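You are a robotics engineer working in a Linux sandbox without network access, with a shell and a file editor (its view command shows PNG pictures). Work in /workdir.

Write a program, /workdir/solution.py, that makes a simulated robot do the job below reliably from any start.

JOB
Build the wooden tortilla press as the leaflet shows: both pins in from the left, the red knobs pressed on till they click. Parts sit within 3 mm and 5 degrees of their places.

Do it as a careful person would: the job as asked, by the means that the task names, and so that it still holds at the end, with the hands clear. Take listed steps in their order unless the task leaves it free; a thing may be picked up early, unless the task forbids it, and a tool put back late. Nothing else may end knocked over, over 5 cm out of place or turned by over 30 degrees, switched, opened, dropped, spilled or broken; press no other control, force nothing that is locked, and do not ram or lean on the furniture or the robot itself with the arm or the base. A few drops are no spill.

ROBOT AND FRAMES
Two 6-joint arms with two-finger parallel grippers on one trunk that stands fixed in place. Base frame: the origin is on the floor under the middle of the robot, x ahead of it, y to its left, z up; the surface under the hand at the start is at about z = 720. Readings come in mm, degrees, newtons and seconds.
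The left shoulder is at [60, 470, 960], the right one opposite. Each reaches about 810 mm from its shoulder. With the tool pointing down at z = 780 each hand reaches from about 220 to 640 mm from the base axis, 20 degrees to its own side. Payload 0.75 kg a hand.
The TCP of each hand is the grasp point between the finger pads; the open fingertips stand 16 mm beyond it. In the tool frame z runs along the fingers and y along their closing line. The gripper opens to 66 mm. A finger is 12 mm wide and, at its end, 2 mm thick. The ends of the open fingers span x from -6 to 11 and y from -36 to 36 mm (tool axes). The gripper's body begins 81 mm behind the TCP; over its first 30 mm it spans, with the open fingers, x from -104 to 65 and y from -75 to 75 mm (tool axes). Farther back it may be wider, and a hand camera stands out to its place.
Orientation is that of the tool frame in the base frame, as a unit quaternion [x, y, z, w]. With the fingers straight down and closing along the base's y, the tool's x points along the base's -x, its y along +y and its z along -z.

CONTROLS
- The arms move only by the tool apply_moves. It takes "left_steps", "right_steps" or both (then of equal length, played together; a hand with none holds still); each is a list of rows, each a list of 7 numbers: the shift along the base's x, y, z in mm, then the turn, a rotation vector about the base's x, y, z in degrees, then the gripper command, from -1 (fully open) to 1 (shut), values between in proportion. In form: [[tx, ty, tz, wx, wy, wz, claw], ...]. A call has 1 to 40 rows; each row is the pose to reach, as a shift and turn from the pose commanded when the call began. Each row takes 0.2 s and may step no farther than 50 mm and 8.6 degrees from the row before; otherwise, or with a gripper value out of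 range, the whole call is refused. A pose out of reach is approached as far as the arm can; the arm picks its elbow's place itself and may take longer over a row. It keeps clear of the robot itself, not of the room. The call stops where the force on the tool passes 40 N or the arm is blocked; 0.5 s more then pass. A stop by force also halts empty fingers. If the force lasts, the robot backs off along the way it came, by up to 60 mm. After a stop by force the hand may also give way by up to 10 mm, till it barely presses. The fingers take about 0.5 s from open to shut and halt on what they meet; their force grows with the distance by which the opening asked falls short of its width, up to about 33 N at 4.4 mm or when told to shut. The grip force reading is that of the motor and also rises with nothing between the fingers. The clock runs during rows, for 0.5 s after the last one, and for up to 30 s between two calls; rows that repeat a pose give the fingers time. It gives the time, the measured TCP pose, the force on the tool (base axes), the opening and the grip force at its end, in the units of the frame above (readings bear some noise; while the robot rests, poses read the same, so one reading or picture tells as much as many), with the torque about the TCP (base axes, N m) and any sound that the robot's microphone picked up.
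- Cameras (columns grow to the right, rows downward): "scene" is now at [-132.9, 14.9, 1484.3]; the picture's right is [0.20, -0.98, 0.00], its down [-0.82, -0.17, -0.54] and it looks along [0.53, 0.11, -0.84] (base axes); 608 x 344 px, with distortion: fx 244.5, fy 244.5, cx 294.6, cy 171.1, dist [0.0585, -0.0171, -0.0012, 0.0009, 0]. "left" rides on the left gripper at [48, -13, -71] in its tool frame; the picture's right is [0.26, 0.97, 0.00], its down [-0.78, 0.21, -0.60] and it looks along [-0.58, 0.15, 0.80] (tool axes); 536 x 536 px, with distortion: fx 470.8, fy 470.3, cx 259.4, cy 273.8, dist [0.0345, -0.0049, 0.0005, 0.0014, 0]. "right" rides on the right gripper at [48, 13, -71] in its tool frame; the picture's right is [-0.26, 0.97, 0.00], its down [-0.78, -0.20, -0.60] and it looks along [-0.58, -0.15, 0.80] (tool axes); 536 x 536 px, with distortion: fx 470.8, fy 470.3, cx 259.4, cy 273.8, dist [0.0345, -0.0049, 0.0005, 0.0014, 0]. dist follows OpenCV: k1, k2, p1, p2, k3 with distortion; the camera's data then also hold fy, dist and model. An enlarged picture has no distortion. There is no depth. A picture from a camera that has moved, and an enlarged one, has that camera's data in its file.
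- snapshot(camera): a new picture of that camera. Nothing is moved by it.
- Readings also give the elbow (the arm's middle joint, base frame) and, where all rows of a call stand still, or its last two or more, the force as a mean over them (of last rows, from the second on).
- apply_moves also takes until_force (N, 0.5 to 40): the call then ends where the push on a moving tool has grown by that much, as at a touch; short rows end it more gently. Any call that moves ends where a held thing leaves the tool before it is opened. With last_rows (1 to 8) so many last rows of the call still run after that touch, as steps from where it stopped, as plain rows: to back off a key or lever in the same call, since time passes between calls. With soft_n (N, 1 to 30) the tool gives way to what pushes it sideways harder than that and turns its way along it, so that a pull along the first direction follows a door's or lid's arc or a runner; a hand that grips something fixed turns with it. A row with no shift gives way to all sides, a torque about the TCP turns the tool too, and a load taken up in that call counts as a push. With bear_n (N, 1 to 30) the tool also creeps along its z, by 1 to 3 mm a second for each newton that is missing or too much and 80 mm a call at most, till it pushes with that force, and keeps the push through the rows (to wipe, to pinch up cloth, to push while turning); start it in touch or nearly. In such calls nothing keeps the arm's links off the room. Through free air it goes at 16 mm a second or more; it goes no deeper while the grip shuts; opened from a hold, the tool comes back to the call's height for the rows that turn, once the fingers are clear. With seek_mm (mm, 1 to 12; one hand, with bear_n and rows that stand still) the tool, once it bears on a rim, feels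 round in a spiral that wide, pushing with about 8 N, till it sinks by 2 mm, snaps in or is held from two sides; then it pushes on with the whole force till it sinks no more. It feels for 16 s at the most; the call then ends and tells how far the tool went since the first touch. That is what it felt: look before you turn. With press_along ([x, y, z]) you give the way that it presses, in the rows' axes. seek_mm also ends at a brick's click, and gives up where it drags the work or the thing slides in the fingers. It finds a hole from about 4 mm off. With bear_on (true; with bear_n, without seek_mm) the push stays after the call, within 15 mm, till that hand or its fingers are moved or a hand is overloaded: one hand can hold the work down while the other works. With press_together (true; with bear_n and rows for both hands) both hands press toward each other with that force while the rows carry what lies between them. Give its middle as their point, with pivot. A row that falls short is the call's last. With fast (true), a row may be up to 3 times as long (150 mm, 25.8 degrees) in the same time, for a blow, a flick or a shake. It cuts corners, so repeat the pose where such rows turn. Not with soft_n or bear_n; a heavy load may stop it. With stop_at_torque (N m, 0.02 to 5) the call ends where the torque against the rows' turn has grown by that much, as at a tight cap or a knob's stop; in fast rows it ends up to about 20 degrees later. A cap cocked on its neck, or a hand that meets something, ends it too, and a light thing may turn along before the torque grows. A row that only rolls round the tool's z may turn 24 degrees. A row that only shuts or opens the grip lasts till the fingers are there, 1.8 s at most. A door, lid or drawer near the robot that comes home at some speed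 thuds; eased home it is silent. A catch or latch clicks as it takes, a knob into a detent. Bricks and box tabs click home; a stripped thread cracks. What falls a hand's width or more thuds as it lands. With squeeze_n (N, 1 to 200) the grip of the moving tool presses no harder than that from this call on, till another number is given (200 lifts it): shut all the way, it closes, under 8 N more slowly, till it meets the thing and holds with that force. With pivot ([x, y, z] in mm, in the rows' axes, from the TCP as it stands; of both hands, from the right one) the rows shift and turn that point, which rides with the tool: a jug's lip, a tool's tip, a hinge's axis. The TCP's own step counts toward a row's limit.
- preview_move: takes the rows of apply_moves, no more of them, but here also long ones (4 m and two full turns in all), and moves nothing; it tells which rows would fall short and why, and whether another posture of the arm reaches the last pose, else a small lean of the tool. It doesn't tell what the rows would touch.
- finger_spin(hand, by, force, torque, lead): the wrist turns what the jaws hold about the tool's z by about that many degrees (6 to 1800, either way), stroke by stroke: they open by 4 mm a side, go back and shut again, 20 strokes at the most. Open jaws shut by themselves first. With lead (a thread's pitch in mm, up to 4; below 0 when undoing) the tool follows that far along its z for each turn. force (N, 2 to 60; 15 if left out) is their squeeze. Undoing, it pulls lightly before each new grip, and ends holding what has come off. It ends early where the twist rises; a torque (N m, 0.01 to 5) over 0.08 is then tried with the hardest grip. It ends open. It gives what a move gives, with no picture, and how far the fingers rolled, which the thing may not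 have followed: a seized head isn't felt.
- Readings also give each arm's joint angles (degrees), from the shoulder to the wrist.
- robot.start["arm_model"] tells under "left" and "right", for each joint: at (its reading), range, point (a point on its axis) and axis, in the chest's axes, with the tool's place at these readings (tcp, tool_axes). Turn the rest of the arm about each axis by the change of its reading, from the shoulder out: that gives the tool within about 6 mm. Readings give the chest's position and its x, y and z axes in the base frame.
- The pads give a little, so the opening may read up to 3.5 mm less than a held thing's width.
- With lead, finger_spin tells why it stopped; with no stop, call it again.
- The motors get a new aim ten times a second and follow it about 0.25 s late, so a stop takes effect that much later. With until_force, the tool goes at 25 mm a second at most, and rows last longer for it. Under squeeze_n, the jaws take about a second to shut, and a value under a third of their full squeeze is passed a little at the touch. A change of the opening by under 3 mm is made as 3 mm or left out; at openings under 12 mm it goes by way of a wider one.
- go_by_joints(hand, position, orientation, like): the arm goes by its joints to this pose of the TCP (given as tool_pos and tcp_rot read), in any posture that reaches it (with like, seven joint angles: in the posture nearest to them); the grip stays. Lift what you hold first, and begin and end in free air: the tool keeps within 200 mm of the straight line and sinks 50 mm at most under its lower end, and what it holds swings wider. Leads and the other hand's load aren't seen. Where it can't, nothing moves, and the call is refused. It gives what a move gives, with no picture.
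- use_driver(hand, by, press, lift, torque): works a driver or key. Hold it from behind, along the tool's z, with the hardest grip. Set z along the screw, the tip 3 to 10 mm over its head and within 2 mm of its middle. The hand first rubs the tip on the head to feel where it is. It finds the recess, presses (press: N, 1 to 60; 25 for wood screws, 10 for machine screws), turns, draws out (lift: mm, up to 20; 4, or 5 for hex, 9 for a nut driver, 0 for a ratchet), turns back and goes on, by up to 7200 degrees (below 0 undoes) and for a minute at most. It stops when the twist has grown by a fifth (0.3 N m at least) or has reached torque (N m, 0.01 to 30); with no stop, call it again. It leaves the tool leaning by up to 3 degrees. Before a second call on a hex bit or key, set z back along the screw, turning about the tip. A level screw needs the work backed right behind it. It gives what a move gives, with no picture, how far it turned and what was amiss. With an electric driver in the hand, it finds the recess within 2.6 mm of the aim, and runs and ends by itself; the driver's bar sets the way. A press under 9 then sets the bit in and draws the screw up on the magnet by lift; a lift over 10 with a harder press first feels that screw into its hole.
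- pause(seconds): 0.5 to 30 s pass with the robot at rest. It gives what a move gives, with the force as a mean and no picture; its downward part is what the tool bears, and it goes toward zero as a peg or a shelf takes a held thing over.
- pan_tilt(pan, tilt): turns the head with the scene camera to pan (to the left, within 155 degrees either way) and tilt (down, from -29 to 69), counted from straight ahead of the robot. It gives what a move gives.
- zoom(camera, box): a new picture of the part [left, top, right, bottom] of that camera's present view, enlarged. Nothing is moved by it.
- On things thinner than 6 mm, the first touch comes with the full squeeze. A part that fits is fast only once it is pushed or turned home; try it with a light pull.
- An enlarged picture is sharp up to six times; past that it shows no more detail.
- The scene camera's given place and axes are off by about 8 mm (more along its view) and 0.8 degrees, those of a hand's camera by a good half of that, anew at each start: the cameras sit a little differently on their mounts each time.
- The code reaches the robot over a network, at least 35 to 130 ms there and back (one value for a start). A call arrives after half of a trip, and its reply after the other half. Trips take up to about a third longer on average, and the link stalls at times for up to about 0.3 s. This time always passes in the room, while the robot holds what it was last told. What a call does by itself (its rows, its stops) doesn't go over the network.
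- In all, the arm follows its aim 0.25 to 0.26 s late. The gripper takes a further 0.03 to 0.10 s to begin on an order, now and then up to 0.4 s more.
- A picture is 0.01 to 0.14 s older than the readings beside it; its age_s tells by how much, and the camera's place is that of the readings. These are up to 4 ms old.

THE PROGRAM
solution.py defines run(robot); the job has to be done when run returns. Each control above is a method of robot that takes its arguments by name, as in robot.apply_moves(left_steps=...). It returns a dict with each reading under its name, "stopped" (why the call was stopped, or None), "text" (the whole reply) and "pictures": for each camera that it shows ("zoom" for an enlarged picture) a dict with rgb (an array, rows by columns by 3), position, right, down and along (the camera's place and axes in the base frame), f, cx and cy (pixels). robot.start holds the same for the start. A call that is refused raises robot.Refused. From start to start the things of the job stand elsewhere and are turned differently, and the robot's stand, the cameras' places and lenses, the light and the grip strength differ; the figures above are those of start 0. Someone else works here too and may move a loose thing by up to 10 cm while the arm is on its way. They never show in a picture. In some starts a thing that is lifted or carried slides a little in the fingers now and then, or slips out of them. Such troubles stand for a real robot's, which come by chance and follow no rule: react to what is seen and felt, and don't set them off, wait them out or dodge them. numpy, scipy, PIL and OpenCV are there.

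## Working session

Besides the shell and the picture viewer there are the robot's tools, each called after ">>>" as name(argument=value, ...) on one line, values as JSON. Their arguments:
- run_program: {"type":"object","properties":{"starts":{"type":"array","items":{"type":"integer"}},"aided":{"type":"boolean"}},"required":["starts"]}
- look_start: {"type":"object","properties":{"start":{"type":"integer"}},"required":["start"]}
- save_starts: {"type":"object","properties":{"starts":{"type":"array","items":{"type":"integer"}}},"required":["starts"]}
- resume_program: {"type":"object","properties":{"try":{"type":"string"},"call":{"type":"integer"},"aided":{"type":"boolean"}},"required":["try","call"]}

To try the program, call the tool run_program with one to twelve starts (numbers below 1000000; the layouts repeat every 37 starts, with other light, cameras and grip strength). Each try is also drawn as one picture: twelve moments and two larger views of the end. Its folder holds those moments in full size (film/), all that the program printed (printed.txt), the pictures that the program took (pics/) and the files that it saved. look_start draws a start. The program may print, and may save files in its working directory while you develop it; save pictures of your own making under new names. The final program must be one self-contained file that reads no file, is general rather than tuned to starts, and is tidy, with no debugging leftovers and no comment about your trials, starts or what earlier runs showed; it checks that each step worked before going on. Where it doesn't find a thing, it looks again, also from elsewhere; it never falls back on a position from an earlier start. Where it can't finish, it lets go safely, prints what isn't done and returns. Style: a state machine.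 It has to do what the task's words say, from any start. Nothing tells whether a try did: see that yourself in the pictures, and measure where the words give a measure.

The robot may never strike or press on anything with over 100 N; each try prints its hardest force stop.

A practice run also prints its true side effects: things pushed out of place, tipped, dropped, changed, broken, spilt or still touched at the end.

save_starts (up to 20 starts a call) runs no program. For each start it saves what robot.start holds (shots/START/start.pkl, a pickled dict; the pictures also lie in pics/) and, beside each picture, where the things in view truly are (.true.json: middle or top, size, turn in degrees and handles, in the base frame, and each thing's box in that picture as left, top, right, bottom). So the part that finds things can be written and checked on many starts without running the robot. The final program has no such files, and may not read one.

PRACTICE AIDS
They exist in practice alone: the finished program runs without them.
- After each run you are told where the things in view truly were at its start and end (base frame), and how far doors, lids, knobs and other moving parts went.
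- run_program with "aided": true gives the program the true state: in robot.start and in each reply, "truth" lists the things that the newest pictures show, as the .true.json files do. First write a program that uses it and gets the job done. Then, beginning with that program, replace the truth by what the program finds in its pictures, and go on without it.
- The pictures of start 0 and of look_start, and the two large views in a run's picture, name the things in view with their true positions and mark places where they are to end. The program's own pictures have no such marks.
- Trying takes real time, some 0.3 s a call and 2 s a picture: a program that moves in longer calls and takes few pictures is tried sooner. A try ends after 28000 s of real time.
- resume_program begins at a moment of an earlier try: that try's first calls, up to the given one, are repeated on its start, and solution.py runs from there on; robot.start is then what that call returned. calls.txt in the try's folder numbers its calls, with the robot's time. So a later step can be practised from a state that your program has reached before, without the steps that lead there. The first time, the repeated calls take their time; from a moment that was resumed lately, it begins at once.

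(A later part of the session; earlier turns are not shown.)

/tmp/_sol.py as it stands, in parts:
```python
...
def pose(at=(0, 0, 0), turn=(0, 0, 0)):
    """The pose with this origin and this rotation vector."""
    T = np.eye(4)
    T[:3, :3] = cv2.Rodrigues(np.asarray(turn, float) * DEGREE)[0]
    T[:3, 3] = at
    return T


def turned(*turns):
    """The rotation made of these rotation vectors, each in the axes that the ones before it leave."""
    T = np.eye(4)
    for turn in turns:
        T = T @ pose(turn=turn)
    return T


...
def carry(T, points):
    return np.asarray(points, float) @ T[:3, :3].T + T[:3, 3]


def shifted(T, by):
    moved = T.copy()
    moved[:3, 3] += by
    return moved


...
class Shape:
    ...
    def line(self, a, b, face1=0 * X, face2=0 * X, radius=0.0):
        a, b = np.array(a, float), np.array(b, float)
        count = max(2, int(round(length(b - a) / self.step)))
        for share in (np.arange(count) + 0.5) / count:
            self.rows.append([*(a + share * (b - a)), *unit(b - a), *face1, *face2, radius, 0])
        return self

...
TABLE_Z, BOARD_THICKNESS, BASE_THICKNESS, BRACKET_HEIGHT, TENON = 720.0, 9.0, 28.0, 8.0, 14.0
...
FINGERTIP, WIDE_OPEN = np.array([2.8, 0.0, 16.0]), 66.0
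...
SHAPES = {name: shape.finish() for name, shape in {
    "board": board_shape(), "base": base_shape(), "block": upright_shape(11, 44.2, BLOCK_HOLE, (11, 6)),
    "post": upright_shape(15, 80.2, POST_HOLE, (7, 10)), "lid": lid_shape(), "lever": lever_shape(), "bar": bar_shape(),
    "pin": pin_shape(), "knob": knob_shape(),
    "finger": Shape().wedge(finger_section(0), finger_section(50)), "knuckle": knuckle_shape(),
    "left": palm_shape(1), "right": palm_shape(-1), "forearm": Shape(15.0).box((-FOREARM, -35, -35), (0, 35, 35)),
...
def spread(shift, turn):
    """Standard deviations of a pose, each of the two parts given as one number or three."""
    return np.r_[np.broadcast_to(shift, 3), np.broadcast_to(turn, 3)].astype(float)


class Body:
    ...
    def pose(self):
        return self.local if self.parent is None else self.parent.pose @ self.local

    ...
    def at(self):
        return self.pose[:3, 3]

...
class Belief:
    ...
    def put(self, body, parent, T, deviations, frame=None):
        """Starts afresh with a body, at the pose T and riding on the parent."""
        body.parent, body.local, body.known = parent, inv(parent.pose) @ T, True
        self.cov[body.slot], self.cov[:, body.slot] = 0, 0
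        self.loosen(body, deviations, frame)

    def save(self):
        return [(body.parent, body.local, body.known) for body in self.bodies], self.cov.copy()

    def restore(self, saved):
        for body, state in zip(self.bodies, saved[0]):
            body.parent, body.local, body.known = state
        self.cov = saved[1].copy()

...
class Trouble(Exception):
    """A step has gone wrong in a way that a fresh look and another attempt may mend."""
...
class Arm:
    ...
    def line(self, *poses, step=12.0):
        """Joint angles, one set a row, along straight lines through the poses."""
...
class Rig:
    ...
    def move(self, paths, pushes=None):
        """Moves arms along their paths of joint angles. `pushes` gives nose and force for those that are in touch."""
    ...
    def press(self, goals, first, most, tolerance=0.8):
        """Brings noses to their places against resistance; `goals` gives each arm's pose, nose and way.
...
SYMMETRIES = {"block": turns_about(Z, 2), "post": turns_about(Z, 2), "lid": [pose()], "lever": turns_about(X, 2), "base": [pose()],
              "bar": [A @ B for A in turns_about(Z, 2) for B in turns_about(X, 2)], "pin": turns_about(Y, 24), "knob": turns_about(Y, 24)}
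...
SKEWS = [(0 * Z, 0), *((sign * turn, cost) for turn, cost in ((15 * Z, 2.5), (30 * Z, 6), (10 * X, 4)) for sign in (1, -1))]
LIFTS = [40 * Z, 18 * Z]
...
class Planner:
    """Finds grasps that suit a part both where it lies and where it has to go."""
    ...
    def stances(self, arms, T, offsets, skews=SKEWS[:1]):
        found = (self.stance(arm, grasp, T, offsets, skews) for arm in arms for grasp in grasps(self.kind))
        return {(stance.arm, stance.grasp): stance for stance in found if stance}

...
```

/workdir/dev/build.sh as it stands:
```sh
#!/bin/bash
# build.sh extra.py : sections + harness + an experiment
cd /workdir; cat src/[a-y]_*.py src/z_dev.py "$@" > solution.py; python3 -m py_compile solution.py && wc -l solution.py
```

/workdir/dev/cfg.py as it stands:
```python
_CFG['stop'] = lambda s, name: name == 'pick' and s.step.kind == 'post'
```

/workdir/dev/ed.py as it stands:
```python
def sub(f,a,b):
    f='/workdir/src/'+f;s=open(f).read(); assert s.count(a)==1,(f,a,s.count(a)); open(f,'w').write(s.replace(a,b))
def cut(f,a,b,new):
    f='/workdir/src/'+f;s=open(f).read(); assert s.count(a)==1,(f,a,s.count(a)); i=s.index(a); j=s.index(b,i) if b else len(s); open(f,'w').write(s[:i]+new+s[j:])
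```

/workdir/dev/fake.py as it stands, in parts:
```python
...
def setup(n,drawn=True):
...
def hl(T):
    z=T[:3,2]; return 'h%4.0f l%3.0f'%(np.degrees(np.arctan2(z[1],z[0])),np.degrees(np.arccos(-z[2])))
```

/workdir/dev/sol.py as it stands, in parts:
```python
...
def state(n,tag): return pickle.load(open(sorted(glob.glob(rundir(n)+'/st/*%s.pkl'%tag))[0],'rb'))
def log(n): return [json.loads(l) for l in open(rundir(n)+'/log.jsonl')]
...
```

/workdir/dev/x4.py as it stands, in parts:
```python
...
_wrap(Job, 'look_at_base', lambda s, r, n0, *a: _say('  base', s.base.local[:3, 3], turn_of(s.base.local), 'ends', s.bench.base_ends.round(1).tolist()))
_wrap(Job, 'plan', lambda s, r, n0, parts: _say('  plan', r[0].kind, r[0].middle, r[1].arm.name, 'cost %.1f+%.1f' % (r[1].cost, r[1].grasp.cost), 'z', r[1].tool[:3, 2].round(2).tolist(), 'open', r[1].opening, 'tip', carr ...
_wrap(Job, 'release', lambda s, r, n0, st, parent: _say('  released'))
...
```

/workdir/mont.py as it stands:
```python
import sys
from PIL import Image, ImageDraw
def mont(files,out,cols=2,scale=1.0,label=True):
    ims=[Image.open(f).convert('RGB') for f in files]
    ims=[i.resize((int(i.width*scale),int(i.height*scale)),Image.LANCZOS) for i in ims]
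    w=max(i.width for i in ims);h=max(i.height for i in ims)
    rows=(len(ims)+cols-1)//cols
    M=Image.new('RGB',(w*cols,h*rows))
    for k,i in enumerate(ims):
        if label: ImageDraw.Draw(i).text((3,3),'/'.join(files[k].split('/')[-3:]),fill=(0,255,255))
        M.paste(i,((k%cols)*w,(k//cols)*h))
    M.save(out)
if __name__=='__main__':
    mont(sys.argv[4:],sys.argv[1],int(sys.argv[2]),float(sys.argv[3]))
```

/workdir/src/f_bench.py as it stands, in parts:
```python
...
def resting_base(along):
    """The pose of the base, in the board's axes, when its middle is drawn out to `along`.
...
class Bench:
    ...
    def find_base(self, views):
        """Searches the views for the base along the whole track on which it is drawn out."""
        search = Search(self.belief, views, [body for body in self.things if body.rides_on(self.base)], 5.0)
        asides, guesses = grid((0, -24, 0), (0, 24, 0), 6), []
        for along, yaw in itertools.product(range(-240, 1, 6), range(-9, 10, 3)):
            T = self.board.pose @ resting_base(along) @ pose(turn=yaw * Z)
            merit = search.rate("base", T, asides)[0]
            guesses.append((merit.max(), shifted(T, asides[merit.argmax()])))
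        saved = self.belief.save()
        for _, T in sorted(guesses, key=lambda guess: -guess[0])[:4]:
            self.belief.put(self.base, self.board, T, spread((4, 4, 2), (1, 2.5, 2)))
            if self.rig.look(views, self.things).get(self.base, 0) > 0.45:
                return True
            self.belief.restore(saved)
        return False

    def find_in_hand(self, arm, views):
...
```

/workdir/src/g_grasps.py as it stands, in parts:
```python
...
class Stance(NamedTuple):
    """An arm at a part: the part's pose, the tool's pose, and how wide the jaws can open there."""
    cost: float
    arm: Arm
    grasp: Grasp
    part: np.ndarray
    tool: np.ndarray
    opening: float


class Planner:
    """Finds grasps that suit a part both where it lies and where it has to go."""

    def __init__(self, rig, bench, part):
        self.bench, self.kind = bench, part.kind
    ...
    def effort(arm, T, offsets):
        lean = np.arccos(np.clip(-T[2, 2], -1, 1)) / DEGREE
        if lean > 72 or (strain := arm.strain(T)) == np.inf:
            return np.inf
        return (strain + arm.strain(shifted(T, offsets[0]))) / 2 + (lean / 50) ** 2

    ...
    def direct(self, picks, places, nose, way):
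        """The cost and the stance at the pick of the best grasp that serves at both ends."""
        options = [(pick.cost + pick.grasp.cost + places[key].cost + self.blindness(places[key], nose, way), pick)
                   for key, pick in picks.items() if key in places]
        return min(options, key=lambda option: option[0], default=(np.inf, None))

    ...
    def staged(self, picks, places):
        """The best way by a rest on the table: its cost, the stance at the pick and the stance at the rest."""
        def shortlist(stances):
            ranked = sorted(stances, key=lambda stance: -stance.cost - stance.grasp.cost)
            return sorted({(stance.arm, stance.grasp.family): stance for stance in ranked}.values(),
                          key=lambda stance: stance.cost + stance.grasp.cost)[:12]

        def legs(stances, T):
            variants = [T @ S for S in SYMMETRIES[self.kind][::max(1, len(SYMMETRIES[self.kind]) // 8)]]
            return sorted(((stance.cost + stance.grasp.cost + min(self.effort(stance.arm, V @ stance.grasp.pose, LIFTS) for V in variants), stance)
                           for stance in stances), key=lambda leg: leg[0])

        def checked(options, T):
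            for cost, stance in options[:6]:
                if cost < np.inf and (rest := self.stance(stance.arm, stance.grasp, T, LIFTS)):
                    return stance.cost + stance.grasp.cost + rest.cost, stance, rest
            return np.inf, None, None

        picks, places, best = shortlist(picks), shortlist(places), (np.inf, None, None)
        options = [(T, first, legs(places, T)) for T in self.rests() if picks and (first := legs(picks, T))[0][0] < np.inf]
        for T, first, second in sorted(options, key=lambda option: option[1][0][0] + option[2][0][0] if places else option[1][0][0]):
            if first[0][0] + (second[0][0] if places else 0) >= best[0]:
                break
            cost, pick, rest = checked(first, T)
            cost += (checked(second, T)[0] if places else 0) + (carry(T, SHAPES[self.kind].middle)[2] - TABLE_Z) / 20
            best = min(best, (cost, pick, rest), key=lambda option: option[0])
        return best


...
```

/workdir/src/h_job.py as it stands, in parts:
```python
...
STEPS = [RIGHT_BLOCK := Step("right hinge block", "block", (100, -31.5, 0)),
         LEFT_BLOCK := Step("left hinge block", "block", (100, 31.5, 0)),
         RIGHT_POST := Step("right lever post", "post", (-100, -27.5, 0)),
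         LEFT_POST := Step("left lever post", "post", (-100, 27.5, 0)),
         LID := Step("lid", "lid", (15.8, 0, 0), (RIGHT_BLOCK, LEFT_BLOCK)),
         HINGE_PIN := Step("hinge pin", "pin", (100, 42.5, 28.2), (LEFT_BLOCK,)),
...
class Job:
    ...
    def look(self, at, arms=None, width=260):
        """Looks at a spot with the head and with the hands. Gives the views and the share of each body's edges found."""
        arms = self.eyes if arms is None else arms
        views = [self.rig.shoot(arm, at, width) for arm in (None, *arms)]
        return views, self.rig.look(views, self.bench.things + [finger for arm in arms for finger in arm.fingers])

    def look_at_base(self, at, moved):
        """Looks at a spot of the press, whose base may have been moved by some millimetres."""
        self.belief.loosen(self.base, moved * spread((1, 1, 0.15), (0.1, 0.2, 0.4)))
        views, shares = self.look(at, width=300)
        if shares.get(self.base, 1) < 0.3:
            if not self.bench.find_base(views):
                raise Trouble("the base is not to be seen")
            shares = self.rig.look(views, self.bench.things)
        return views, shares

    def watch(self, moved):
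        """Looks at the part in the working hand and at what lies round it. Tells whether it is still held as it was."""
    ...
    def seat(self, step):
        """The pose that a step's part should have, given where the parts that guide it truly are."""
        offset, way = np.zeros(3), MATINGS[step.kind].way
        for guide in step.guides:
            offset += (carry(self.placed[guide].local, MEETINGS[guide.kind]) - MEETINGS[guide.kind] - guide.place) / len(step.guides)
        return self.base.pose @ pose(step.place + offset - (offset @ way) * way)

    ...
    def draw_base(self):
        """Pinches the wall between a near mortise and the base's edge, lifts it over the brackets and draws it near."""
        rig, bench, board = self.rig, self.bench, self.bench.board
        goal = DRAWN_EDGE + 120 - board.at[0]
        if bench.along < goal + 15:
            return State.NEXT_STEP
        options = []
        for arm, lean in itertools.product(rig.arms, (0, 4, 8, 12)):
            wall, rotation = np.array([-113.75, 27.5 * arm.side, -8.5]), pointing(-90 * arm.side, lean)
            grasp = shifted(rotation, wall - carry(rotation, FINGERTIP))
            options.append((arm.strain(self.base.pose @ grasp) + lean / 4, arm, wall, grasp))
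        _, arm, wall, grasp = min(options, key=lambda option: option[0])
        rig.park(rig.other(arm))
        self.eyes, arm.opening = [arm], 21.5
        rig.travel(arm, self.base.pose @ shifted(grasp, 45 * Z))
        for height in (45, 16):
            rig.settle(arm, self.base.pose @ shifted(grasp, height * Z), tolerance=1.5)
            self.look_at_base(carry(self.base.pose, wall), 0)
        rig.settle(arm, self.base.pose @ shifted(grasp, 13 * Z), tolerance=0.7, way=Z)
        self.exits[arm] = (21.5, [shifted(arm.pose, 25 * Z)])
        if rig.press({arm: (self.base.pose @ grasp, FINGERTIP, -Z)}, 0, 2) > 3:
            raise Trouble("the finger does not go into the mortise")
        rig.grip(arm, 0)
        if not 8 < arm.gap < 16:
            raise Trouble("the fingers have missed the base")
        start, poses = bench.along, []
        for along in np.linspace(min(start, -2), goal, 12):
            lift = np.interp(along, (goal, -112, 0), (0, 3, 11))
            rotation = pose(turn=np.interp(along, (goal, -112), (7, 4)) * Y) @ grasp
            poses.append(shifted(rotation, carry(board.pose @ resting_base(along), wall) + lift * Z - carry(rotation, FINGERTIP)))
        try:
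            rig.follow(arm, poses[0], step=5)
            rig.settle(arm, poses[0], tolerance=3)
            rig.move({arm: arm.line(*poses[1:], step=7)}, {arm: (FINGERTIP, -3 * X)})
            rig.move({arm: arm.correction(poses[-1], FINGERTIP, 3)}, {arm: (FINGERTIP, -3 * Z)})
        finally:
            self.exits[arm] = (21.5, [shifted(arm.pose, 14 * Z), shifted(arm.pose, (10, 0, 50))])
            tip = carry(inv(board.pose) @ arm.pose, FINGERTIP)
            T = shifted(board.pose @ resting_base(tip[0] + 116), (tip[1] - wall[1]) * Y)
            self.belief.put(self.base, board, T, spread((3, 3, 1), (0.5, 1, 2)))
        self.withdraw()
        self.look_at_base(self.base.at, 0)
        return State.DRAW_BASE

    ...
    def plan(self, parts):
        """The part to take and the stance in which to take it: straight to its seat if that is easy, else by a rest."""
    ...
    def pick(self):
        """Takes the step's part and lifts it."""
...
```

View /workdir/runs/017_start1/film.png

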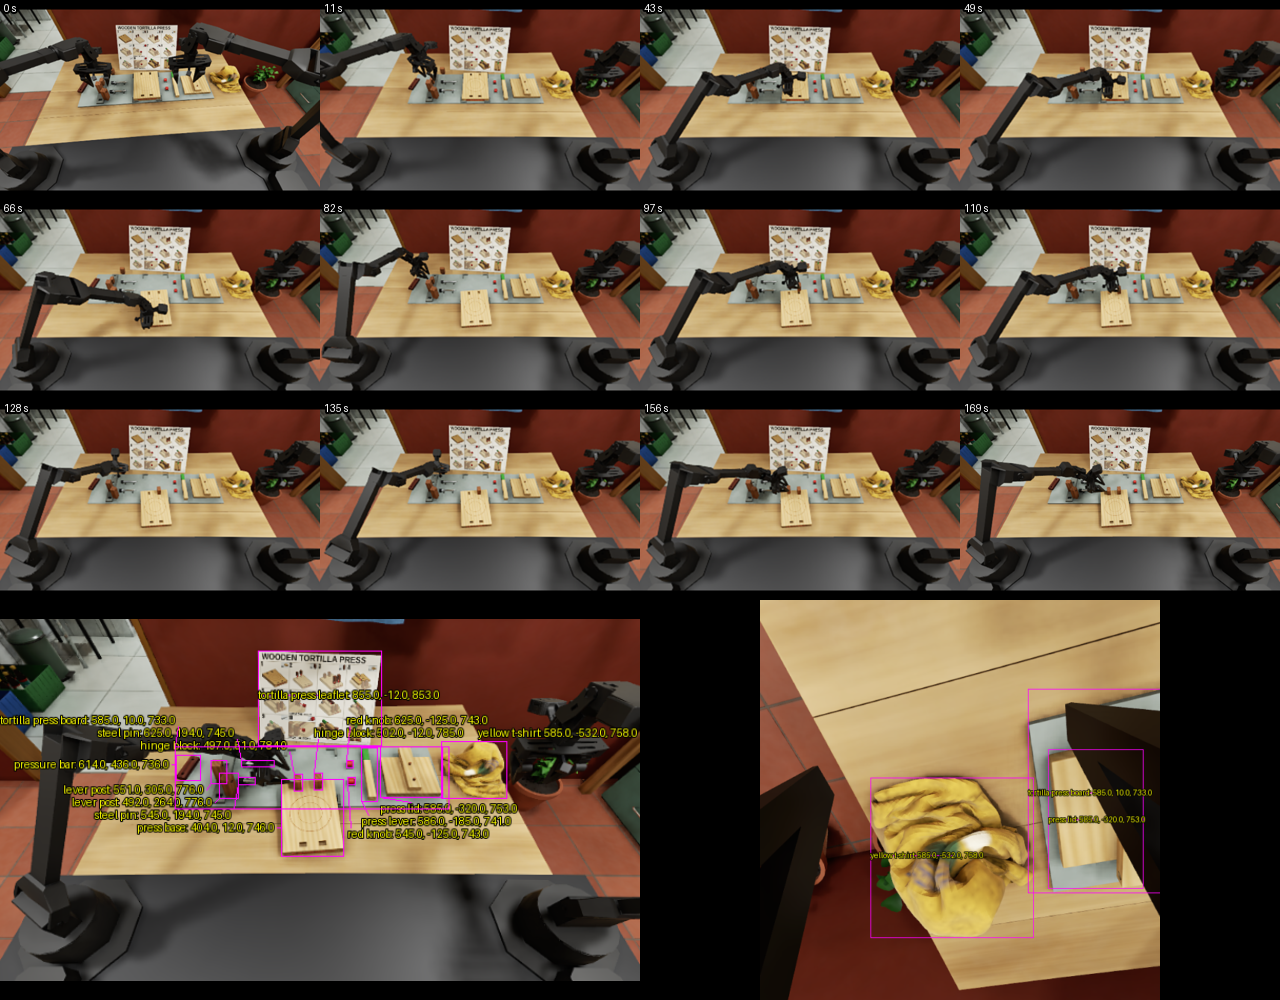

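```bash
cd /workdir/dev; python3 - <<'EOF'
from sol import *
for d in log(17)[24:36]:
    a=d['arms']['left']; T=np.array(a['true'])
    print(d['n'],d['name'],d['args'] if d['name']=='apply_moves' else '',d['t'],'tip',carry(T,FINGERTIP),'z',T[:3,2],'y',T[:3,1],'gap',d['left_finger_gap'],d['left_grip_force'],'F',d['left_contact_force'])
EOF
sed -n 28,34p ../runs/017_start1/calls.txt | cut -c1-250; ls ../runs/017_start1/film; cat /tmp/pl_a.txt | grep -v 'post\|lid\|lever  '
```

```text
25 apply_moves {'left_steps': 6} 51.0 tip [471.05  34.58 748.39] z [-0.01 -0.2  -0.98] y [ 1.   -0.   -0.01] gap 21.8 0.1 F [-18.9, 17.7, 5.5]
26 apply_moves {'left_steps': 4} 52.4 tip [471.24  34.59 748.27] z [-0.01 -0.2  -0.98] y [ 1.   -0.   -0.01] gap 12.5 32.9 F [13.1, -11.4, 0.7]
27 apply_moves {'left_steps': 6} 54.1 tip [471.79  36.3  762.86] z [-0.06 -0.2  -0.98] y [ 1.   -0.01 -0.06] gap 12.5 32.6 F [-22.9, 20.0, -0.1]
28 apply_moves {'left_steps': 4} 55.5 tip [471.42  37.18 761.59] z [-0.07 -0.2  -0.98] y [ 1.   -0.01 -0.07] gap 12.5 32.9 F [18.0, -14.5, -9.0]
29 apply_moves {'left_steps': 4} 56.9 tip [470.57  38.09 761.95] z [-0.06 -0.19 -0.98] y [ 1.   -0.01 -0.06] gap 12.5 33.1 F [27.3, -22.3, -10.5]
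30 apply_moves {'left_steps': 4} 58.2 tip [470.62  35.13 765.07] z [-0.06 -0.2  -0.98] y [ 1.   -0.01 -0.06] gap 12.5 33.4 F [28.2, -24.5, -10.1]
31 apply_moves {'left_steps': 37} 66.0 tip [273.26  31.72 748.66] z [-0.11 -0.22 -0.97] y [ 0.99 -0.01 -0.11] gap 0.0 25.7 F [-5.3, 6.5, -0.2]
32 go_by_joints  66.8 tip [272.92  32.77 746.95] z [-0.12 -0.21 -0.97] y [ 0.99 -0.01 -0.12] gap 0.0 26.0 F [0.4, 0.0, 4.5]
33 apply_moves {'left_steps': 6} 68.5 tip [259.05  35.32 740.74] z [-0.13 -0.19 -0.97] y [ 0.99 -0.03 -0.12] gap 0.0 26.2 F [0.6, 1.5, 4.0]
34 apply_moves {'left_steps': 4} 69.9 tip [258.46  35.56 741.06] z [-0.13 -0.19 -0.97] y [ 0.99 -0.03 -0.13] gap 22.0 0.0 F [-3.2, 3.9, -6.4]
35 apply_moves {'left_steps': 9} 72.2 tip [269.59  33.19 798.13] z [-0.12 -0.2  -0.97] y [ 0.99 -0.04 -0.11] gap 22.0 0.1 F [-1.7, 0.7, -8.7]
28 55.5 s apply_moves
29 56.9 s apply_moves
30 58.2 s apply_moves
31 66.0 s apply_moves
32 66.8 s go_by_joints
33 68.5 s apply_moves
34 69.9 s apply_moves
00_0s.png
01_11s.png
02_43s.png
03_49s.png
04_66s.png
05_82s.png
06_97s.png
07_110s.png
08_128s.png
09_135s.png
10_156s.png
11_169s.png
== start 3 [535.  10. 729.] -160.0
right hinge block  l pick 1.1+0.0 h  23 l 30 open 46 w32 at [668. 347. 758.] place 1.0 h -79 l 31 open 46 tip [ 0.  6. 18.] cpu 5.8
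left hinge block   l pick 0.4+2.0 h   0 l 15 open 36 w22 at [569. 305. 758.] place 0.5 h   0 l 22 open 36 tip [ 1.  0. 25.] cpu 2.1
hinge pin          l pick 0.2+0.6 h -90 l  0 open 36 w22 at [495. 194. 745.] place 2.9 h  -0 l  7 open 36 tip [ 0.  8. -8.] cpu 17.9
hinge knob         r pick 1.6+1.1 h  90 l 15 open 36 w22 at [ 495. -125.  743.] place 1.8 h  67 l 16 open 36 tip [ 0. -9. -5.] cpu 23.6
pressure bar       l pick 0.4+1.9 h  48 l  0 open 46 w32 at [532. 444. 736.] place 0.5 h   0 l  7 open 46 tip [ 0.  0. -2.] cpu 10.6
lever pin          l pick 0.6+1.1 h   0 l 15 open 36 w22 at [575. 194. 745.] place 2.2 h   0 l  7 open 36 tip [0. 8. 6.] cpu 10.1
lever knob         r pick 2.9+1.9 h  46 l 21 open 36 w22 at [ 575. -126.  743.] place 1.2 h 119 l 17 open 36 tip [  0. -10.   1.] cpu 14.1
== start 5 [535. -40. 729.] -160.0
right hinge block  l pick 2.9+0.6 h -90 l 45 open 40 w32 at [569. 255. 758.] place 2.3 h -84 l 45 open 46 tip [ 0. -6. 22.] cpu 2.4
left hinge block no grasp suits the block
hinge pin          l pick 0.4+1.1 h -90 l 15 open 36 w22 at [495. 144. 745.] place 3.1 h -67 l 16 open 36 tip [ 0.  7. -5.] cpu 13.6
hinge knob         r pick 1.4+0.6 h  27 l  0 open 36 w22 at [ 495. -175.  743.] place 2.2 h   0 l  7 open 36 tip [  0. -10.   8.] cpu 26.9
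pressure bar       l pick 1.2+1.9 h-172 l 15 open 46 w32 at [506. 409. 736.] place 2.2 h   0 l 22 open 46 tip [ 0.  0. -1.] cpu 9.6
lever pin          l pick 0.8+1.1 h  -0 l 15 open 36 w22 at [575. 144. 745.] place 2.2 h  -0 l  7 open 36 tip [ 0.  8. -6.] cpu 9.2
lever knob         r pick 2.5+1.9 h  46 l 21 open 36 w22 at [ 575. -176.  743.] place 1.2 h 119 l 17 open 36 tip [  0. -10.  -1.] cpu 16.9
== start 10 [585. -40. 729.] -210.0
right hinge block  l pick 4.8+0.6 h -90 l 45 open 40 w32 at [619. 255. 758.] place 2.7 h -85 l 45 open 46 tip [ 0.  6. 22.] cpu 2.6
left hinge block   l pick 2.7+0.5 h -12 l 30 open 36 w22 at [713. 319. 758.] place 2.1 h   0 l 35 open 36 tip [ 5.  0. 18.] cpu 2.1
hinge pin          l pick 0.6+1.1 h -90 l 15 open 36 w22 at [545. 144. 745.] place 3.4 h -72 l 16 open 36 tip [ 0.  7. -5.] cpu 13.1
hinge knob         r pick 2.1+1.5 h  90 l 15 open 36 w22 at [ 545. -176.  743.] place 1.4 h  72 l 16 open 36 tip [ 0. -9.  3.] cpu 25.5
pressure bar       l pick 2.7+3.4 h -76 l 15 open 46 w32 at [647. 382. 736.] place 1.8 h   0 l 20 open 46 tip [22.  0.  1.] cpu 6.0
lever pin          l pick 2.2+1.5 h  -0 l 30 open 30 w22 at [625. 144. 745.] place 2.2 h  -0 l  5 open 36 tip [ 0.  8. -4.] cpu 7.9
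lever knob         r pick 4.0+1.9 h  66 l 33 open 36 w22 at [ 625. -176.  743.] place 1.4 h 107 l 32 open 36 tip [ 0. -9.  1.] cpu 15.3
== start 11 [585.  10. 729.] -210.0
right hinge block  l pick 2.3+0.0 h -90 l 30 open 46 w32 at [619. 305. 758.] place 1.3 h -82 l 30 open 46 tip [ 0.  6. 18.] cpu 3.9
left hinge block   l pick 3.2+0.5 h -47 l 45 open 36 w22 at [718. 349. 758.] place 1.8 h   0 l 50 open 36 tip [ 8.  0. 20.] cpu 2.5
hinge pin          l pick 0.4+0.6 h -90 l  0 open 36 w22 at [545. 194. 745.] place 3.1 h  -0 l  5 open 36 tip [ 0.  8. -8.] cpu 15.0
hinge knob         r pick 2.6+1.9 h  90 l 30 open 36 w22 at [ 545. -126.  743.] place 1.2 h  82 l 30 open 36 tip [ 0. -9. -1.] cpu 21.1
pressure bar       l pick 0.4+1.9 h-137 l  0 open 46 w32 at [540. 455. 736.] place 0.5 h  -0 l  5 open 46 tip [0. 0. 2.] cpu 10.1
lever pin          l pick 1.8+1.1 h   0 l 15 open 36 w22 at [625. 194. 745.] place 2.2 h   0 l  5 open 36 tip [0. 8. 6.] cpu 9.4
lever knob         r pick 5.7+1.9 h  66 l 33 open 36 w22 at [ 625. -126.  743.] place 1.5 h 107 l 32 open 36 tip [ 0. -9.  1.] cpu 13.0
== start 12 [535. -40. 729.] -160.0
right hinge block  l pick 2.9+0.6 h -90 l 45 open 40 w32 at [569. 255. 758.] place 2.3 h -84 l 45 open 46 tip [ 0. -6. 22.] cpu 5.5
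left hinge block   l pick 2.4+1.9 h  77 l 45 open 46 w32 at [589. 453. 731.] place 1.5 h -84 l 45 open 46 tip [ 0. -1. 27.] cpu 4.7
hinge pin          l pick 0.4+1.1 h -90 l 15 open 36 w22 at [495. 144. 745.] place 3.1 h -67 l 16 open 36 tip [ 0.  7. -5.] cpu 14.5
hinge knob         r pick 1.4+0.6 h  27 l  0 open 36 w22 at [ 495. -176.  743.] place 2.2 h   0 l  7 open 36 tip [  0. -10.   8.] cpu 27.4
pressure bar       l pick 1.1+1.9 h 153 l 15 open 46 w32 at [462. 342. 736.] place 2.2 h   0 l 22 open 46 tip [ 0.  0. -1.] cpu 9.3
lever pin          l pick 0.8+1.1 h  -0 l 15 open 36 w22 at [575. 144. 745.] place 2.2 h  -0 l  7 open 36 tip [ 0.  8. -6.] cpu 8.8
lever knob         r pick 2.5+1.9 h  46 l 21 open 36 w22 at [ 575. -176.  743.] place 1.2 h 119 l 17 open 36 tip [  0. -10.  -1.] cpu 15.5
== start 15 [535. -40. 729.] -160.0
right hinge block  l pick 2.9+0.6 h -90 l 45 open 40 w32 at [569. 255. 758.] place 2.3 h -84 l 45 open 46 tip [ 0. -6. 22.] cpu 6.3
left hinge block   l pick 2.5+1.5 h  91 l 45 open 46 w32 at [485. 455. 731.] place 1.5 h -84 l 45 open 46 tip [ 0.  2. 26.] cpu 5.7Traceback (most recent call last):
  File "<stdin>", line 4, in <module>
KeyError: 't'
```

```bash
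cd /workdir; python3 mont.py m.png 1 0.8 runs/017_start1/ov/0023_005.jpg runs/017_start1/ov/0037_006.jpg runs/017_start1/ov/0054_012.jpg
```

```text
(no output)
```

View /workdir/m.png

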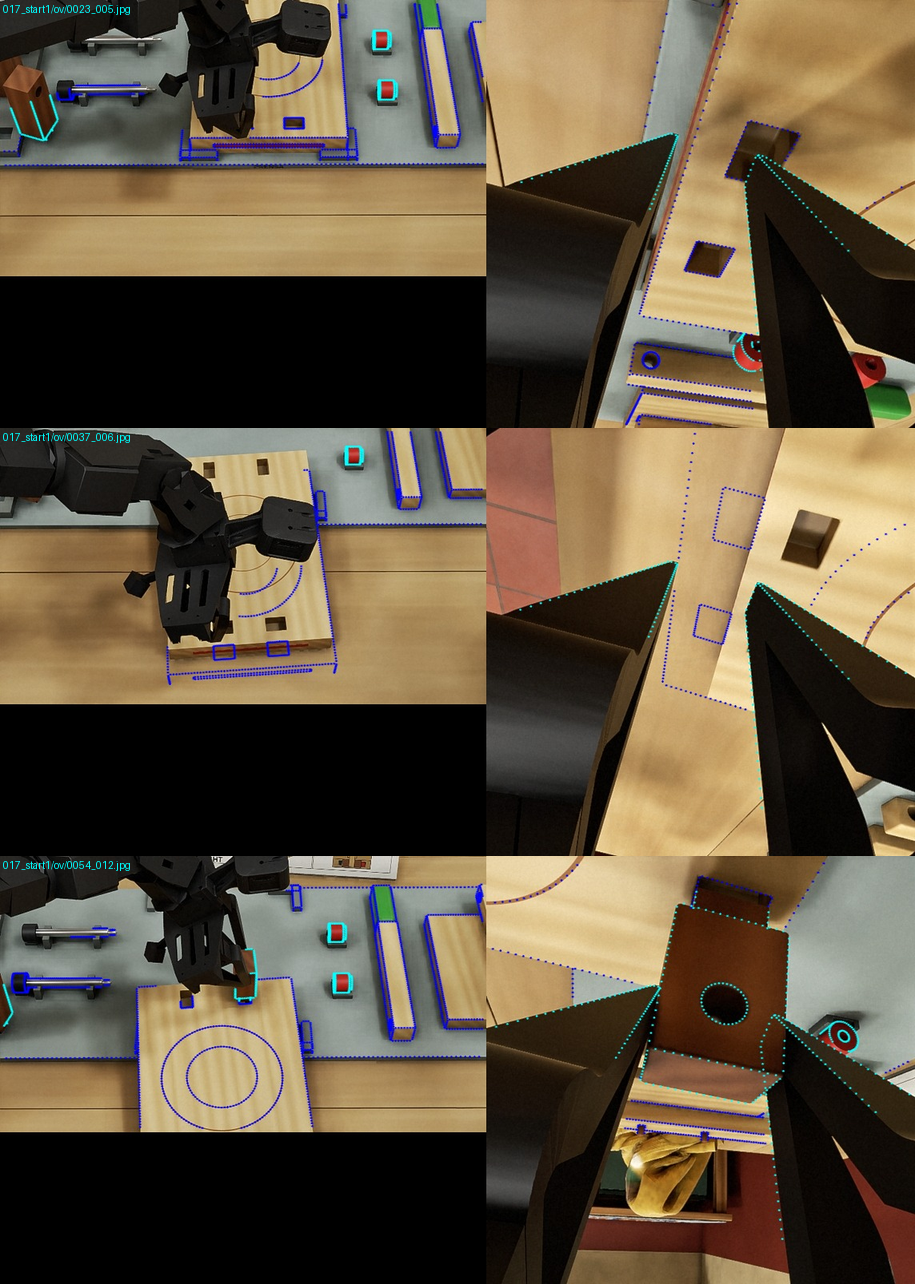

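```bash
cd /workdir/dev; python3 - <<'EOF'
from sol import *
import re
for gap,h,l,r,z,t in state(16,'prev'):
    if gap:
        m=re.findall(r'row[s]? (\d+)',t); print(gap,h,l,r,z,'first short x',360-5*(int(m[0])-4) if m else None,t[:150].replace('\n',' '))
EOF
tail -n +46 /tmp/pl_a.txt | grep -v 'post\|lid\|lever  ' | tail -24
```

```text
21 0 0 90 739 first short x 250 left hand would fall short: row 26, 27, 28, 29, 30, 31, 32, 33, 34, 35, 36, 37, 38, 39, 40 (row 26: the arm would meet the robot's body; short by 3.0 
21 0 0 90 745 first short x 245 left hand would fall short: row 27, 28, 29, 30, 31, 32, 33, 34, 35, 36, 37, 38, 39, 40 (row 27: the arm would meet the robot's body; short by 8.0 mm a
21 0 -4 90 739 first short x 240 left hand would fall short: row 28, 29, 30, 31, 32, 33, 34, 35, 36, 37, 38, 39, 40 (row 28: the arm would meet the robot's body; short by 7.0 mm and 0
21 0 -4 90 745 first short x 205 left hand would fall short: row 35, 36, 37, 38, 39, 40 (row 35: the arm would meet the robot's body; short by 6.0 mm and 0.0 degrees; no clear posture
21 0 -8 90 739 first short x 225 left hand would fall short: row 31, 32, 33, 34, 35, 36, 37, 38, 39, 40 (row 31: the arm would meet the robot's body; short by 4.0 mm and 0.0 degrees; 
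21 0 -8 90 745 first short x 200 left hand would fall short: row 36, 37, 38, 39, 40 (row 36: the arm would meet the robot's body; short by 5.0 mm and 0.0 degrees; no clear posture rea
lever pin          l pick 1.8+1.1 h   0 l 15 open 36 w22 at [625. 194. 745.] place 2.2 h   0 l  5 open 36 tip [0. 8. 6.] cpu 9.4
lever knob         r pick 5.7+1.9 h  66 l 33 open 36 w22 at [ 625. -126.  743.] place 1.5 h 107 l 32 open 36 tip [ 0. -9.  1.] cpu 13.0
== start 12 [535. -40. 729.] -160.0
right hinge block  l pick 2.9+0.6 h -90 l 45 open 40 w32 at [569. 255. 758.] place 2.3 h -84 l 45 open 46 tip [ 0. -6. 22.] cpu 5.5
left hinge block   l pick 2.4+1.9 h  77 l 45 open 46 w32 at [589. 453. 731.] place 1.5 h -84 l 45 open 46 tip [ 0. -1. 27.] cpu 4.7
hinge pin          l pick 0.4+1.1 h -90 l 15 open 36 w22 at [495. 144. 745.] place 3.1 h -67 l 16 open 36 tip [ 0.  7. -5.] cpu 14.5
hinge knob         r pick 1.4+0.6 h  27 l  0 open 36 w22 at [ 495. -176.  743.] place 2.2 h   0 l  7 open 36 tip [  0. -10.   8.] cpu 27.4
pressure bar       l pick 1.1+1.9 h 153 l 15 open 46 w32 at [462. 342. 736.] place 2.2 h   0 l 22 open 46 tip [ 0.  0. -1.] cpu 9.3
lever pin          l pick 0.8+1.1 h  -0 l 15 open 36 w22 at [575. 144. 745.] place 2.2 h  -0 l  7 open 36 tip [ 0.  8. -6.] cpu 8.8
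lever knob         r pick 2.5+1.9 h  46 l 21 open 36 w22 at [ 575. -176.  743.] place 1.2 h 119 l 17 open 36 tip [  0. -10.  -1.] cpu 15.5
== start 15 [535. -40. 729.] -160.0
right hinge block  l pick 2.9+0.6 h -90 l 45 open 40 w32 at [569. 255. 758.] place 2.3 h -84 l 45 open 46 tip [ 0. -6. 22.] cpu 6.3
left hinge block   l pick 2.5+1.5 h  91 l 45 open 46 w32 at [485. 455. 731.] place 1.5 h -84 l 45 open 46 tip [ 0.  2. 26.] cpu 5.7
hinge pin          l pick 0.4+1.1 h -90 l 15 open 36 w22 at [495. 144. 745.] place 3.1 h -67 l 16 open 36 tip [ 0.  7. -5.] cpu 13.9
hinge knob         r pick 1.4+0.6 h  27 l  0 open 36 w22 at [ 495. -175.  743.] place 2.2 h   0 l  7 open 36 tip [  0. -10.   8.] cpu 26.4
pressure bar       l pick 0.8+2.1 h -75 l 15 open 46 w32 at [582. 388. 736.] place 2.5 h   0 l 22 open 46 tip [20.  0.  8.] cpu 9.3
```

```bash
cd /workdir/dev; python3 - <<'EOF'
from ed import *
cut('h_job.py','        start, poses = bench.along, []','        finally:','''        level, poses = board.at[2] + BRACKET_HEIGHT + BASE_THICKNESS + wall[2], []
        for along in np.linspace(min(bench.along, -2), goal, 12):
            spot = carry(board.pose @ resting_base(along), wall)
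            height = max(spot[2] + np.interp(along, (-112, 0), (1, 11)), level)
            poses.append(pose(np.r_[spot[:2], height], 1.5 * Y) @ shifted(grasp, -wall))
        try:
            rig.press({arm: (poses[0], FINGERTIP, Z)}, 3, 7, 2)
            rig.move({arm: arm.line(*poses[1:], step=7)}, {arm: (FINGERTIP, 2 * Z - 2 * X)})
            rig.press({arm: (shifted(arm.pose, (spot[2] - carry(arm.pose, FINGERTIP)[2]) * Z), FINGERTIP, -Z)}, -2, 1, 2)
''')
sub('h_job.py','27.5 * arm.side, -8.5]','27.5 * arm.side, -9.5]')
cut('h_job.py','        views, shares = self.look(at, width=300)','        return views, shares\n\n    def watch','''        saved = self.belief.save()
        views, shares = self.look(at, width=300)
        if shares.get(self.base, 1) < 0.6:
            self.belief.restore(saved)
            if not self.bench.find_base(views):
                raise Trouble("the base is not to be seen")
            shares = self.rig.look(views, self.bench.things)
''')
sub('f_bench.py','.get(self.base, 0) > 0.45:','.get(self.base, 0) > 0.6:')
EOF
cat > pl2.py <<'EOF'
from fake import *
job=setup(5); b=job.bench
part=[p for p in b.parts if p.kind=='block'][0]; print(part.middle)
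other=[p for p in b.parts if p.kind=='block'][1]
job.belief.put(other,job.base,job.seat(STEPS[0]),spread(.3,.3)); job.placed[STEPS[0]]=other; job.step=STEPS[1]
for yaw in range(-180,180,30):
    R=turned((yaw+90)*Z,90*X); job.belief.put(part,b.board,shifted(R,np.array([724,368,731.])-carry(R,SHAPES['block'].middle)),spread(.3,.3))
    pl=Planner(job.rig,b,part); picks=pl.stances([job.rig.left],part.pose,LIFTS,SKEWS)
    best=sorted(picks.values(),key=lambda s:s.cost+s.grasp.cost)[:3]
    try: p,s=job.plan([part]); r='%.1f %s w%d'%(s.cost,hl(s.tool),s.grasp.width)
    except Trouble: r='none'
    print(yaw,len(picks),[('%.1f+%.1f'%(s.cost,s.grasp.cost),hl(s.tool),s.grasp.width) for s in best],r)
EOF
OMP_NUM_THREADS=1 python3 pl2.py
```

```text
[724. 368. 731.]
-180 14 [('2.0+1.9', 'h   0 l 30', 32), ('2.0+1.9', 'h   0 l 30', 32), ('2.4+1.5', 'h   0 l 30', 32)] 2.4 h   0 l 30 w32
-150 6 [('8.3+1.9', 'h  11 l 31', 32), ('8.3+1.9', 'h  11 l 31', 32), ('8.6+1.9', 'h  11 l 31', 32)] 9.0 h  16 l 46 w32
-120 18 [('5.1+4.1', 'h -30 l 45', 58), ('5.1+4.1', 'h -30 l 45', 58), ('5.0+4.5', 'h -30 l 45', 58)] none
-90 8 [('6.8+4.5', 'h  -0 l 30', 58), ('6.8+4.5', 'h  -0 l 30', 58), ('6.6+4.9', 'h  -0 l 30', 58)] none
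-60 2 [('9.8+4.9', 'h  16 l 46', 58), ('9.8+4.9', 'h  16 l 46', 58)] none
-30 8 [('4.3+1.9', 'h -30 l 45', 32), ('4.3+1.9', 'h -30 l 45', 32), ('4.8+1.5', 'h -30 l 45', 32)] none
0 2 [('9.6+1.9', 'h  14 l 46', 32), ('9.6+1.9', 'h  14 l 46', 32)] none
30 2 [('9.6+1.9', 'h  16 l 46', 32), ('9.6+1.9', 'h  16 l 46', 32)] none
60 18 [('5.1+4.1', 'h -30 l 45', 58), ('5.1+4.1', 'h -30 l 45', 58), ('5.0+4.5', 'h -30 l 45', 58)] none
90 8 [('6.8+4.5', 'h  -0 l 30', 58), ('6.8+4.5', 'h  -0 l 30', 58), ('6.7+4.9', 'h  -0 l 30', 58)] none
120 2 [('9.8+4.9', 'h  16 l 46', 58), ('9.8+4.9', 'h  16 l 46', 58)] none
150 20 [('2.7+1.9', 'h -30 l 30', 32), ('2.7+1.9', 'h -30 l 30', 32), ('3.1+1.5', 'h -30 l 30', 32)] 3.4 h -30 l 45 w32
```

```bash
cd /workdir/dev; python3 - <<'EOF'
from ed import *
cut('g_grasps.py','        def shortlist(stances):','        picks, places, best = ','''        def families(stances):
            found = {}
            for stance in sorted(stances, key=lambda stance: stance.price):
                found.setdefault((stance.arm, stance.grasp.family), []).append(stance)
            return list(found.values())[:24]

        def legs(groups, T):
            variants = [T @ S for S in SYMMETRIES[self.kind][::max(1, len(SYMMETRIES[self.kind]) // 8)]]
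            efforts = [min(self.effort(group[0].arm, V @ group[0].grasp.pose, LIFTS) for V in variants) for group in groups]
            return sorted(((group[0].price + effort, group) for group, effort in zip(groups, efforts)), key=lambda leg: leg[0])

        def checked(options, T):
            for stance in (stance for cost, group in options[:8] if cost < np.inf for stance in group):
                if rest := self.stance(stance.arm, stance.grasp, T, LIFTS):
                    return stance.price + rest.cost, stance, rest
            return np.inf, None, None

''')
sub('g_grasps.py','shortlist(picks), shortlist(places)','families(picks), families(places)')
sub('g_grasps.py','''    opening: float

''','''    opening: float

    @property
    def price(self):
        return self.cost + self.grasp.cost

''')
sub('g_grasps.py','(pick.cost + pick.grasp.cost + places[key].cost','(pick.price + places[key].cost')
EOF
time OMP_NUM_THREADS=1 python3 pl2.py; tail -n +46 /tmp/pl_a.txt | grep -v 'post\|lid\|lever  ' | tail -19
```

```text
[724. 368. 731.]
-180 14 [('2.0+1.9', 'h   0 l 30', 32), ('2.0+1.9', 'h   0 l 30', 32), ('2.4+1.5', 'h   0 l 30', 32)] 2.4 h   0 l 30 w32
-150 6 [('8.3+1.9', 'h  11 l 31', 32), ('8.3+1.9', 'h  11 l 31', 32), ('8.6+1.9', 'h  11 l 31', 32)] 9.0 h  16 l 46 w32
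-120 18 [('5.1+4.1', 'h -30 l 45', 58), ('5.1+4.1', 'h -30 l 45', 58), ('5.0+4.5', 'h -30 l 45', 58)] none
-90 8 [('6.8+4.5', 'h  -0 l 30', 58), ('6.8+4.5', 'h  -0 l 30', 58), ('6.6+4.9', 'h  -0 l 30', 58)] none
-60 2 [('9.8+4.9', 'h  16 l 46', 58), ('9.8+4.9', 'h  16 l 46', 58)] none
-30 8 [('4.3+1.9', 'h -30 l 45', 32), ('4.3+1.9', 'h -30 l 45', 32), ('4.8+1.5', 'h -30 l 45', 32)] 4.3 h -30 l 45 w32
0 2 [('9.6+1.9', 'h  14 l 46', 32), ('9.6+1.9', 'h  14 l 46', 32)] 9.6 h  14 l 46 w32
30 2 [('9.6+1.9', 'h  16 l 46', 32), ('9.6+1.9', 'h  16 l 46', 32)] 9.6 h  16 l 46 w32
60 18 [('5.1+4.1', 'h -30 l 45', 58), ('5.1+4.1', 'h -30 l 45', 58), ('5.0+4.5', 'h -30 l 45', 58)] 5.1 h -30 l 45 w58
90 8 [('6.8+4.5', 'h  -0 l 30', 58), ('6.8+4.5', 'h  -0 l 30', 58), ('6.7+4.9', 'h  -0 l 30', 58)] 9.3 h -19 l 31 w58
120 2 [('9.8+4.9', 'h  16 l 46', 58), ('9.8+4.9', 'h  16 l 46', 58)] 9.8 h  16 l 46 w58
150 20 [('2.7+1.9', 'h -30 l 30', 32), ('2.7+1.9', 'h -30 l 30', 32), ('3.1+1.5', 'h -30 l 30', 32)] 3.4 h -30 l 45 w32
pressure bar       l pick 0.8+2.1 h -75 l 15 open 46 w32 at [582. 388. 736.] place 2.5 h   0 l 22 open 46 tip [20.  0.  8.] cpu 9.3
lever pin          l pick 0.8+1.1 h  -0 l 15 open 36 w22 at [575. 144. 745.] place 2.2 h  -0 l  7 open 36 tip [ 0.  8. -6.] cpu 8.3
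lever knob         r pick 2.5+1.9 h  46 l 21 open 36 w22 at [ 575. -176.  743.] place 1.2 h 119 l 17 open 36 tip [  0. -10.  -1.] cpu 14.8
== start 16 [535.  10. 729.] -160.0
right hinge block  l pick 1.2+0.0 h-107 l 30 open 46 w32 at [474. 437. 758.] place 1.0 h -79 l 31 open 46 tip [ 0.  6. 18.] cpu 6.0
left hinge block   l pick 0.4+2.0 h   0 l 15 open 36 w22 at [569. 305. 758.] place 0.5 h   0 l 22 open 36 tip [ 1.  0. 25.] cpu 1.8
hinge pin          l pick 0.2+0.6 h -90 l  0 open 36 w22 at [495. 194. 745.] place 2.9 h  -0 l  7 open 36 tip [ 0.  8. -8.] cpu 15.2
hinge knob         r pick 1.6+1.1 h  90 l 15 open 36 w22 at [ 495. -126.  743.] place 1.8 h  67 l 16 open 36 tip [ 0. -9. -5.] cpu 21.2
pressure bar       l pick 1.7+1.9 h 142 l  0 open 46 w32 at [618. 454. 736.] place 0.5 h   0 l  7 open 46 tip [0. 0. 2.] cpu 8.6
lever pin          l pick 0.6+1.1 h   0 l 15 open 36 w22 at [575. 194. 745.] place 2.2 h   0 l  7 open 36 tip [0. 8. 6.] cpu 9.4
lever knob         r pick 2.9+1.9 h  46 l 21 open 36 w22 at [ 575. -126.  743.] place 1.2 h 119 l 17 open 36 tip [  0. -10.  -1.] cpu 13.8
== start 18 [535. -40. 729.] -160.0
right hinge block  l pick 2.9+0.6 h -90 l 45 open 40 w32 at [569. 255. 758.] place 2.3 h -84 l 45 open 46 tip [ 0. -6. 22.] cpu 5.5
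left hinge block   l pick 7.8+1.9 h -98 l 31 open 52 w32 at [583. 446. 731.] place 2.8 h -86 l 60 open 46 tip [ 0. -1. 27.] cpu 11.5
hinge pin          l pick 0.4+1.1 h -90 l 15 open 36 w22 at [495. 144. 745.] place 3.1 h -67 l 16 open 36 tip [ 0.  7. -5.] cpu 14.2
hinge knob         r pick 1.4+0.6 h  27 l  0 open 36 w22 at [ 495. -175.  743.] place 2.2 h   0 l  7 open 36 tip [  0. -10.   8.] cpu 27.7
pressure bar       l pick 0.6+2.1 h -80 l 15 open 46 w32 at [479. 391. 736.] place 2.5 h   0 l 22 open 46 tip [20.  0.  8.] cpu 10.8
lever pin          l pick 0.8+1.1 h  -0 l 15 open 36 w22 at [575. 144. 745.] place 2.2 h  -0 l  7 open 36 tip [ 0.  8. -6.] cpu 8.7
lever knob         r pick 2.5+1.9 h  46 l 21 open 36 w22 at [ 575. -175.  743.] place 1.2 h 119 l 17 open 36 tip [  0. -10.  -1.] cpu 16.5
real	1m15.788s
user	1m15.590s
sys	0m0.071s
```

```bash
cd /workdir; echo "_CFG['stop'] = lambda s, name: s.attempts.get((s.state, s.step), 0) > 3 and name not in ('next_step', 'return_base')" > dev/cfg.py; dev/build.sh dev/x4.py dev/cfg.py; grep -n "def draw_base" -A48 src/h_job.py | tail -28
```

```text
2304 solution.py
320-            raise Trouble("the finger does not go into the mortise")
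321-        rig.grip(arm, 0)
322-        if not 8 < arm.gap < 16:
323-            raise Trouble("the fingers have missed the base")
324-        level, poses = board.at[2] + BRACKET_HEIGHT + BASE_THICKNESS + wall[2], []
325-        for along in np.linspace(min(bench.along, -2), goal, 12):
326-            spot = carry(board.pose @ resting_base(along), wall)
327-            height = max(spot[2] + np.interp(along, (-112, 0), (1, 11)), level)
328-            poses.append(pose(np.r_[spot[:2], height], 1.5 * Y) @ shifted(grasp, -wall))
329-        try:
330-            rig.press({arm: (poses[0], FINGERTIP, Z)}, 3, 7, 2)
331-            rig.move({arm: arm.line(*poses[1:], step=7)}, {arm: (FINGERTIP, 2 * Z - 2 * X)})
332-            rig.press({arm: (shifted(arm.pose, (spot[2] - carry(arm.pose, FINGERTIP)[2]) * Z), FINGERTIP, -Z)}, -2, 1, 2)
333-        finally:
334-            self.exits[arm] = (21.5, [shifted(arm.pose, 14 * Z), shifted(arm.pose, (10, 0, 50))])
335-            tip = carry(inv(board.pose) @ arm.pose, FINGERTIP)
336-            T = shifted(board.pose @ resting_base(tip[0] + 116), (tip[1] - wall[1]) * Y)
337-            self.belief.put(self.base, board, T, spread((3, 3, 1), (0.5, 1, 2)))
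338-        self.withdraw()
339-        self.look_at_base(self.base.at, 0)
340-        return State.DRAW_BASE
341-
342-    def next_step(self):
343-        """Goes through the leaflet to the first step that is not done. The latest part must suit the one to come."""
344-        self.eyes = []
345-        for step in STEPS:
346-            self.step = step
347-            if step not in self.placed:
```

>>> run_program(starts=[1])

```text
start 1: the program ran to its end; ended at 749 s after 538 calls; force stops 5, the hardest at 40 N; side effects: none; picture: runs/018_start1/film.png
truly, at the start (base frame, mm): hinge block middle [732.0, 252.0, 749.0], turned -5.0 degrees; hinge block middle [619.0, 305.0, 758.0], turned -90.0 degrees; lever post middle [551.0, 305.0, 776.0], turned -90.0 degrees; lever post middle [492.0, 264.0, 776.0], turned 70.0 degrees; press lid middle [586.0, -320.0, 753.0], turned -90.0 degrees; pressure bar middle [614.0, 436.0, 736.0], turned -104.0 degrees; press lever middle [586.0, -185.0, 741.0], turned -90.0 degrees; steel pin middle [625.0, 194.0, 745.0], turned -2.0 degrees; steel pin middle [545.0, 194.0, 745.0], turned -2.0 degrees; red knob middle [625.0, -125.0, 743.0], turned -94.0 degrees; red knob middle [545.0, -125.0, 743.0], turned -93.0 degrees; press base middle [585.0, 10.0, 743.0], turned -90.0 degrees; tortilla press board middle [585.0, 10.0, 733.0], turned -90.0 degrees
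truly, at the end (base frame, mm): hinge block middle [471.0, 39.0, 782.0], turned -90.0 degrees; hinge block middle [472.0, -24.0, 782.0], turned -91.0 degrees; lever post middle [271.0, -23.0, 783.0], turned -89.0 degrees; lever post middle [270.0, 31.0, 783.0], turned 91.0 degrees; press lid middle [386.0, 7.0, 784.0], turned -89.0 degrees; pressure bar middle [613.0, 437.0, 736.0], turned -105.0 degrees; press lever middle [584.0, -184.0, 741.0], turned -90.0 degrees; steel pin middle [624.0, 195.0, 745.0], turned 180.0 degrees; steel pin middle [470.0, 11.0, 794.0], turned 179.0 degrees; red knob middle [623.0, -124.0, 743.0], turned -91.0 degrees; red knob middle [470.0, -44.0, 794.0], turned 0.0 degrees; press base middle [374.0, 6.0, 744.0], turned -89.0 degrees; tortilla press board middle [583.0, 11.0, 733.0], turned -90.0 degrees; tortilla press leaflet middle [855.0, -12.0, 853.0], turned -95.0 degrees
mate (hinge knob): the base is not to be seen
mate (hinge knob): the base is not to be seen
```

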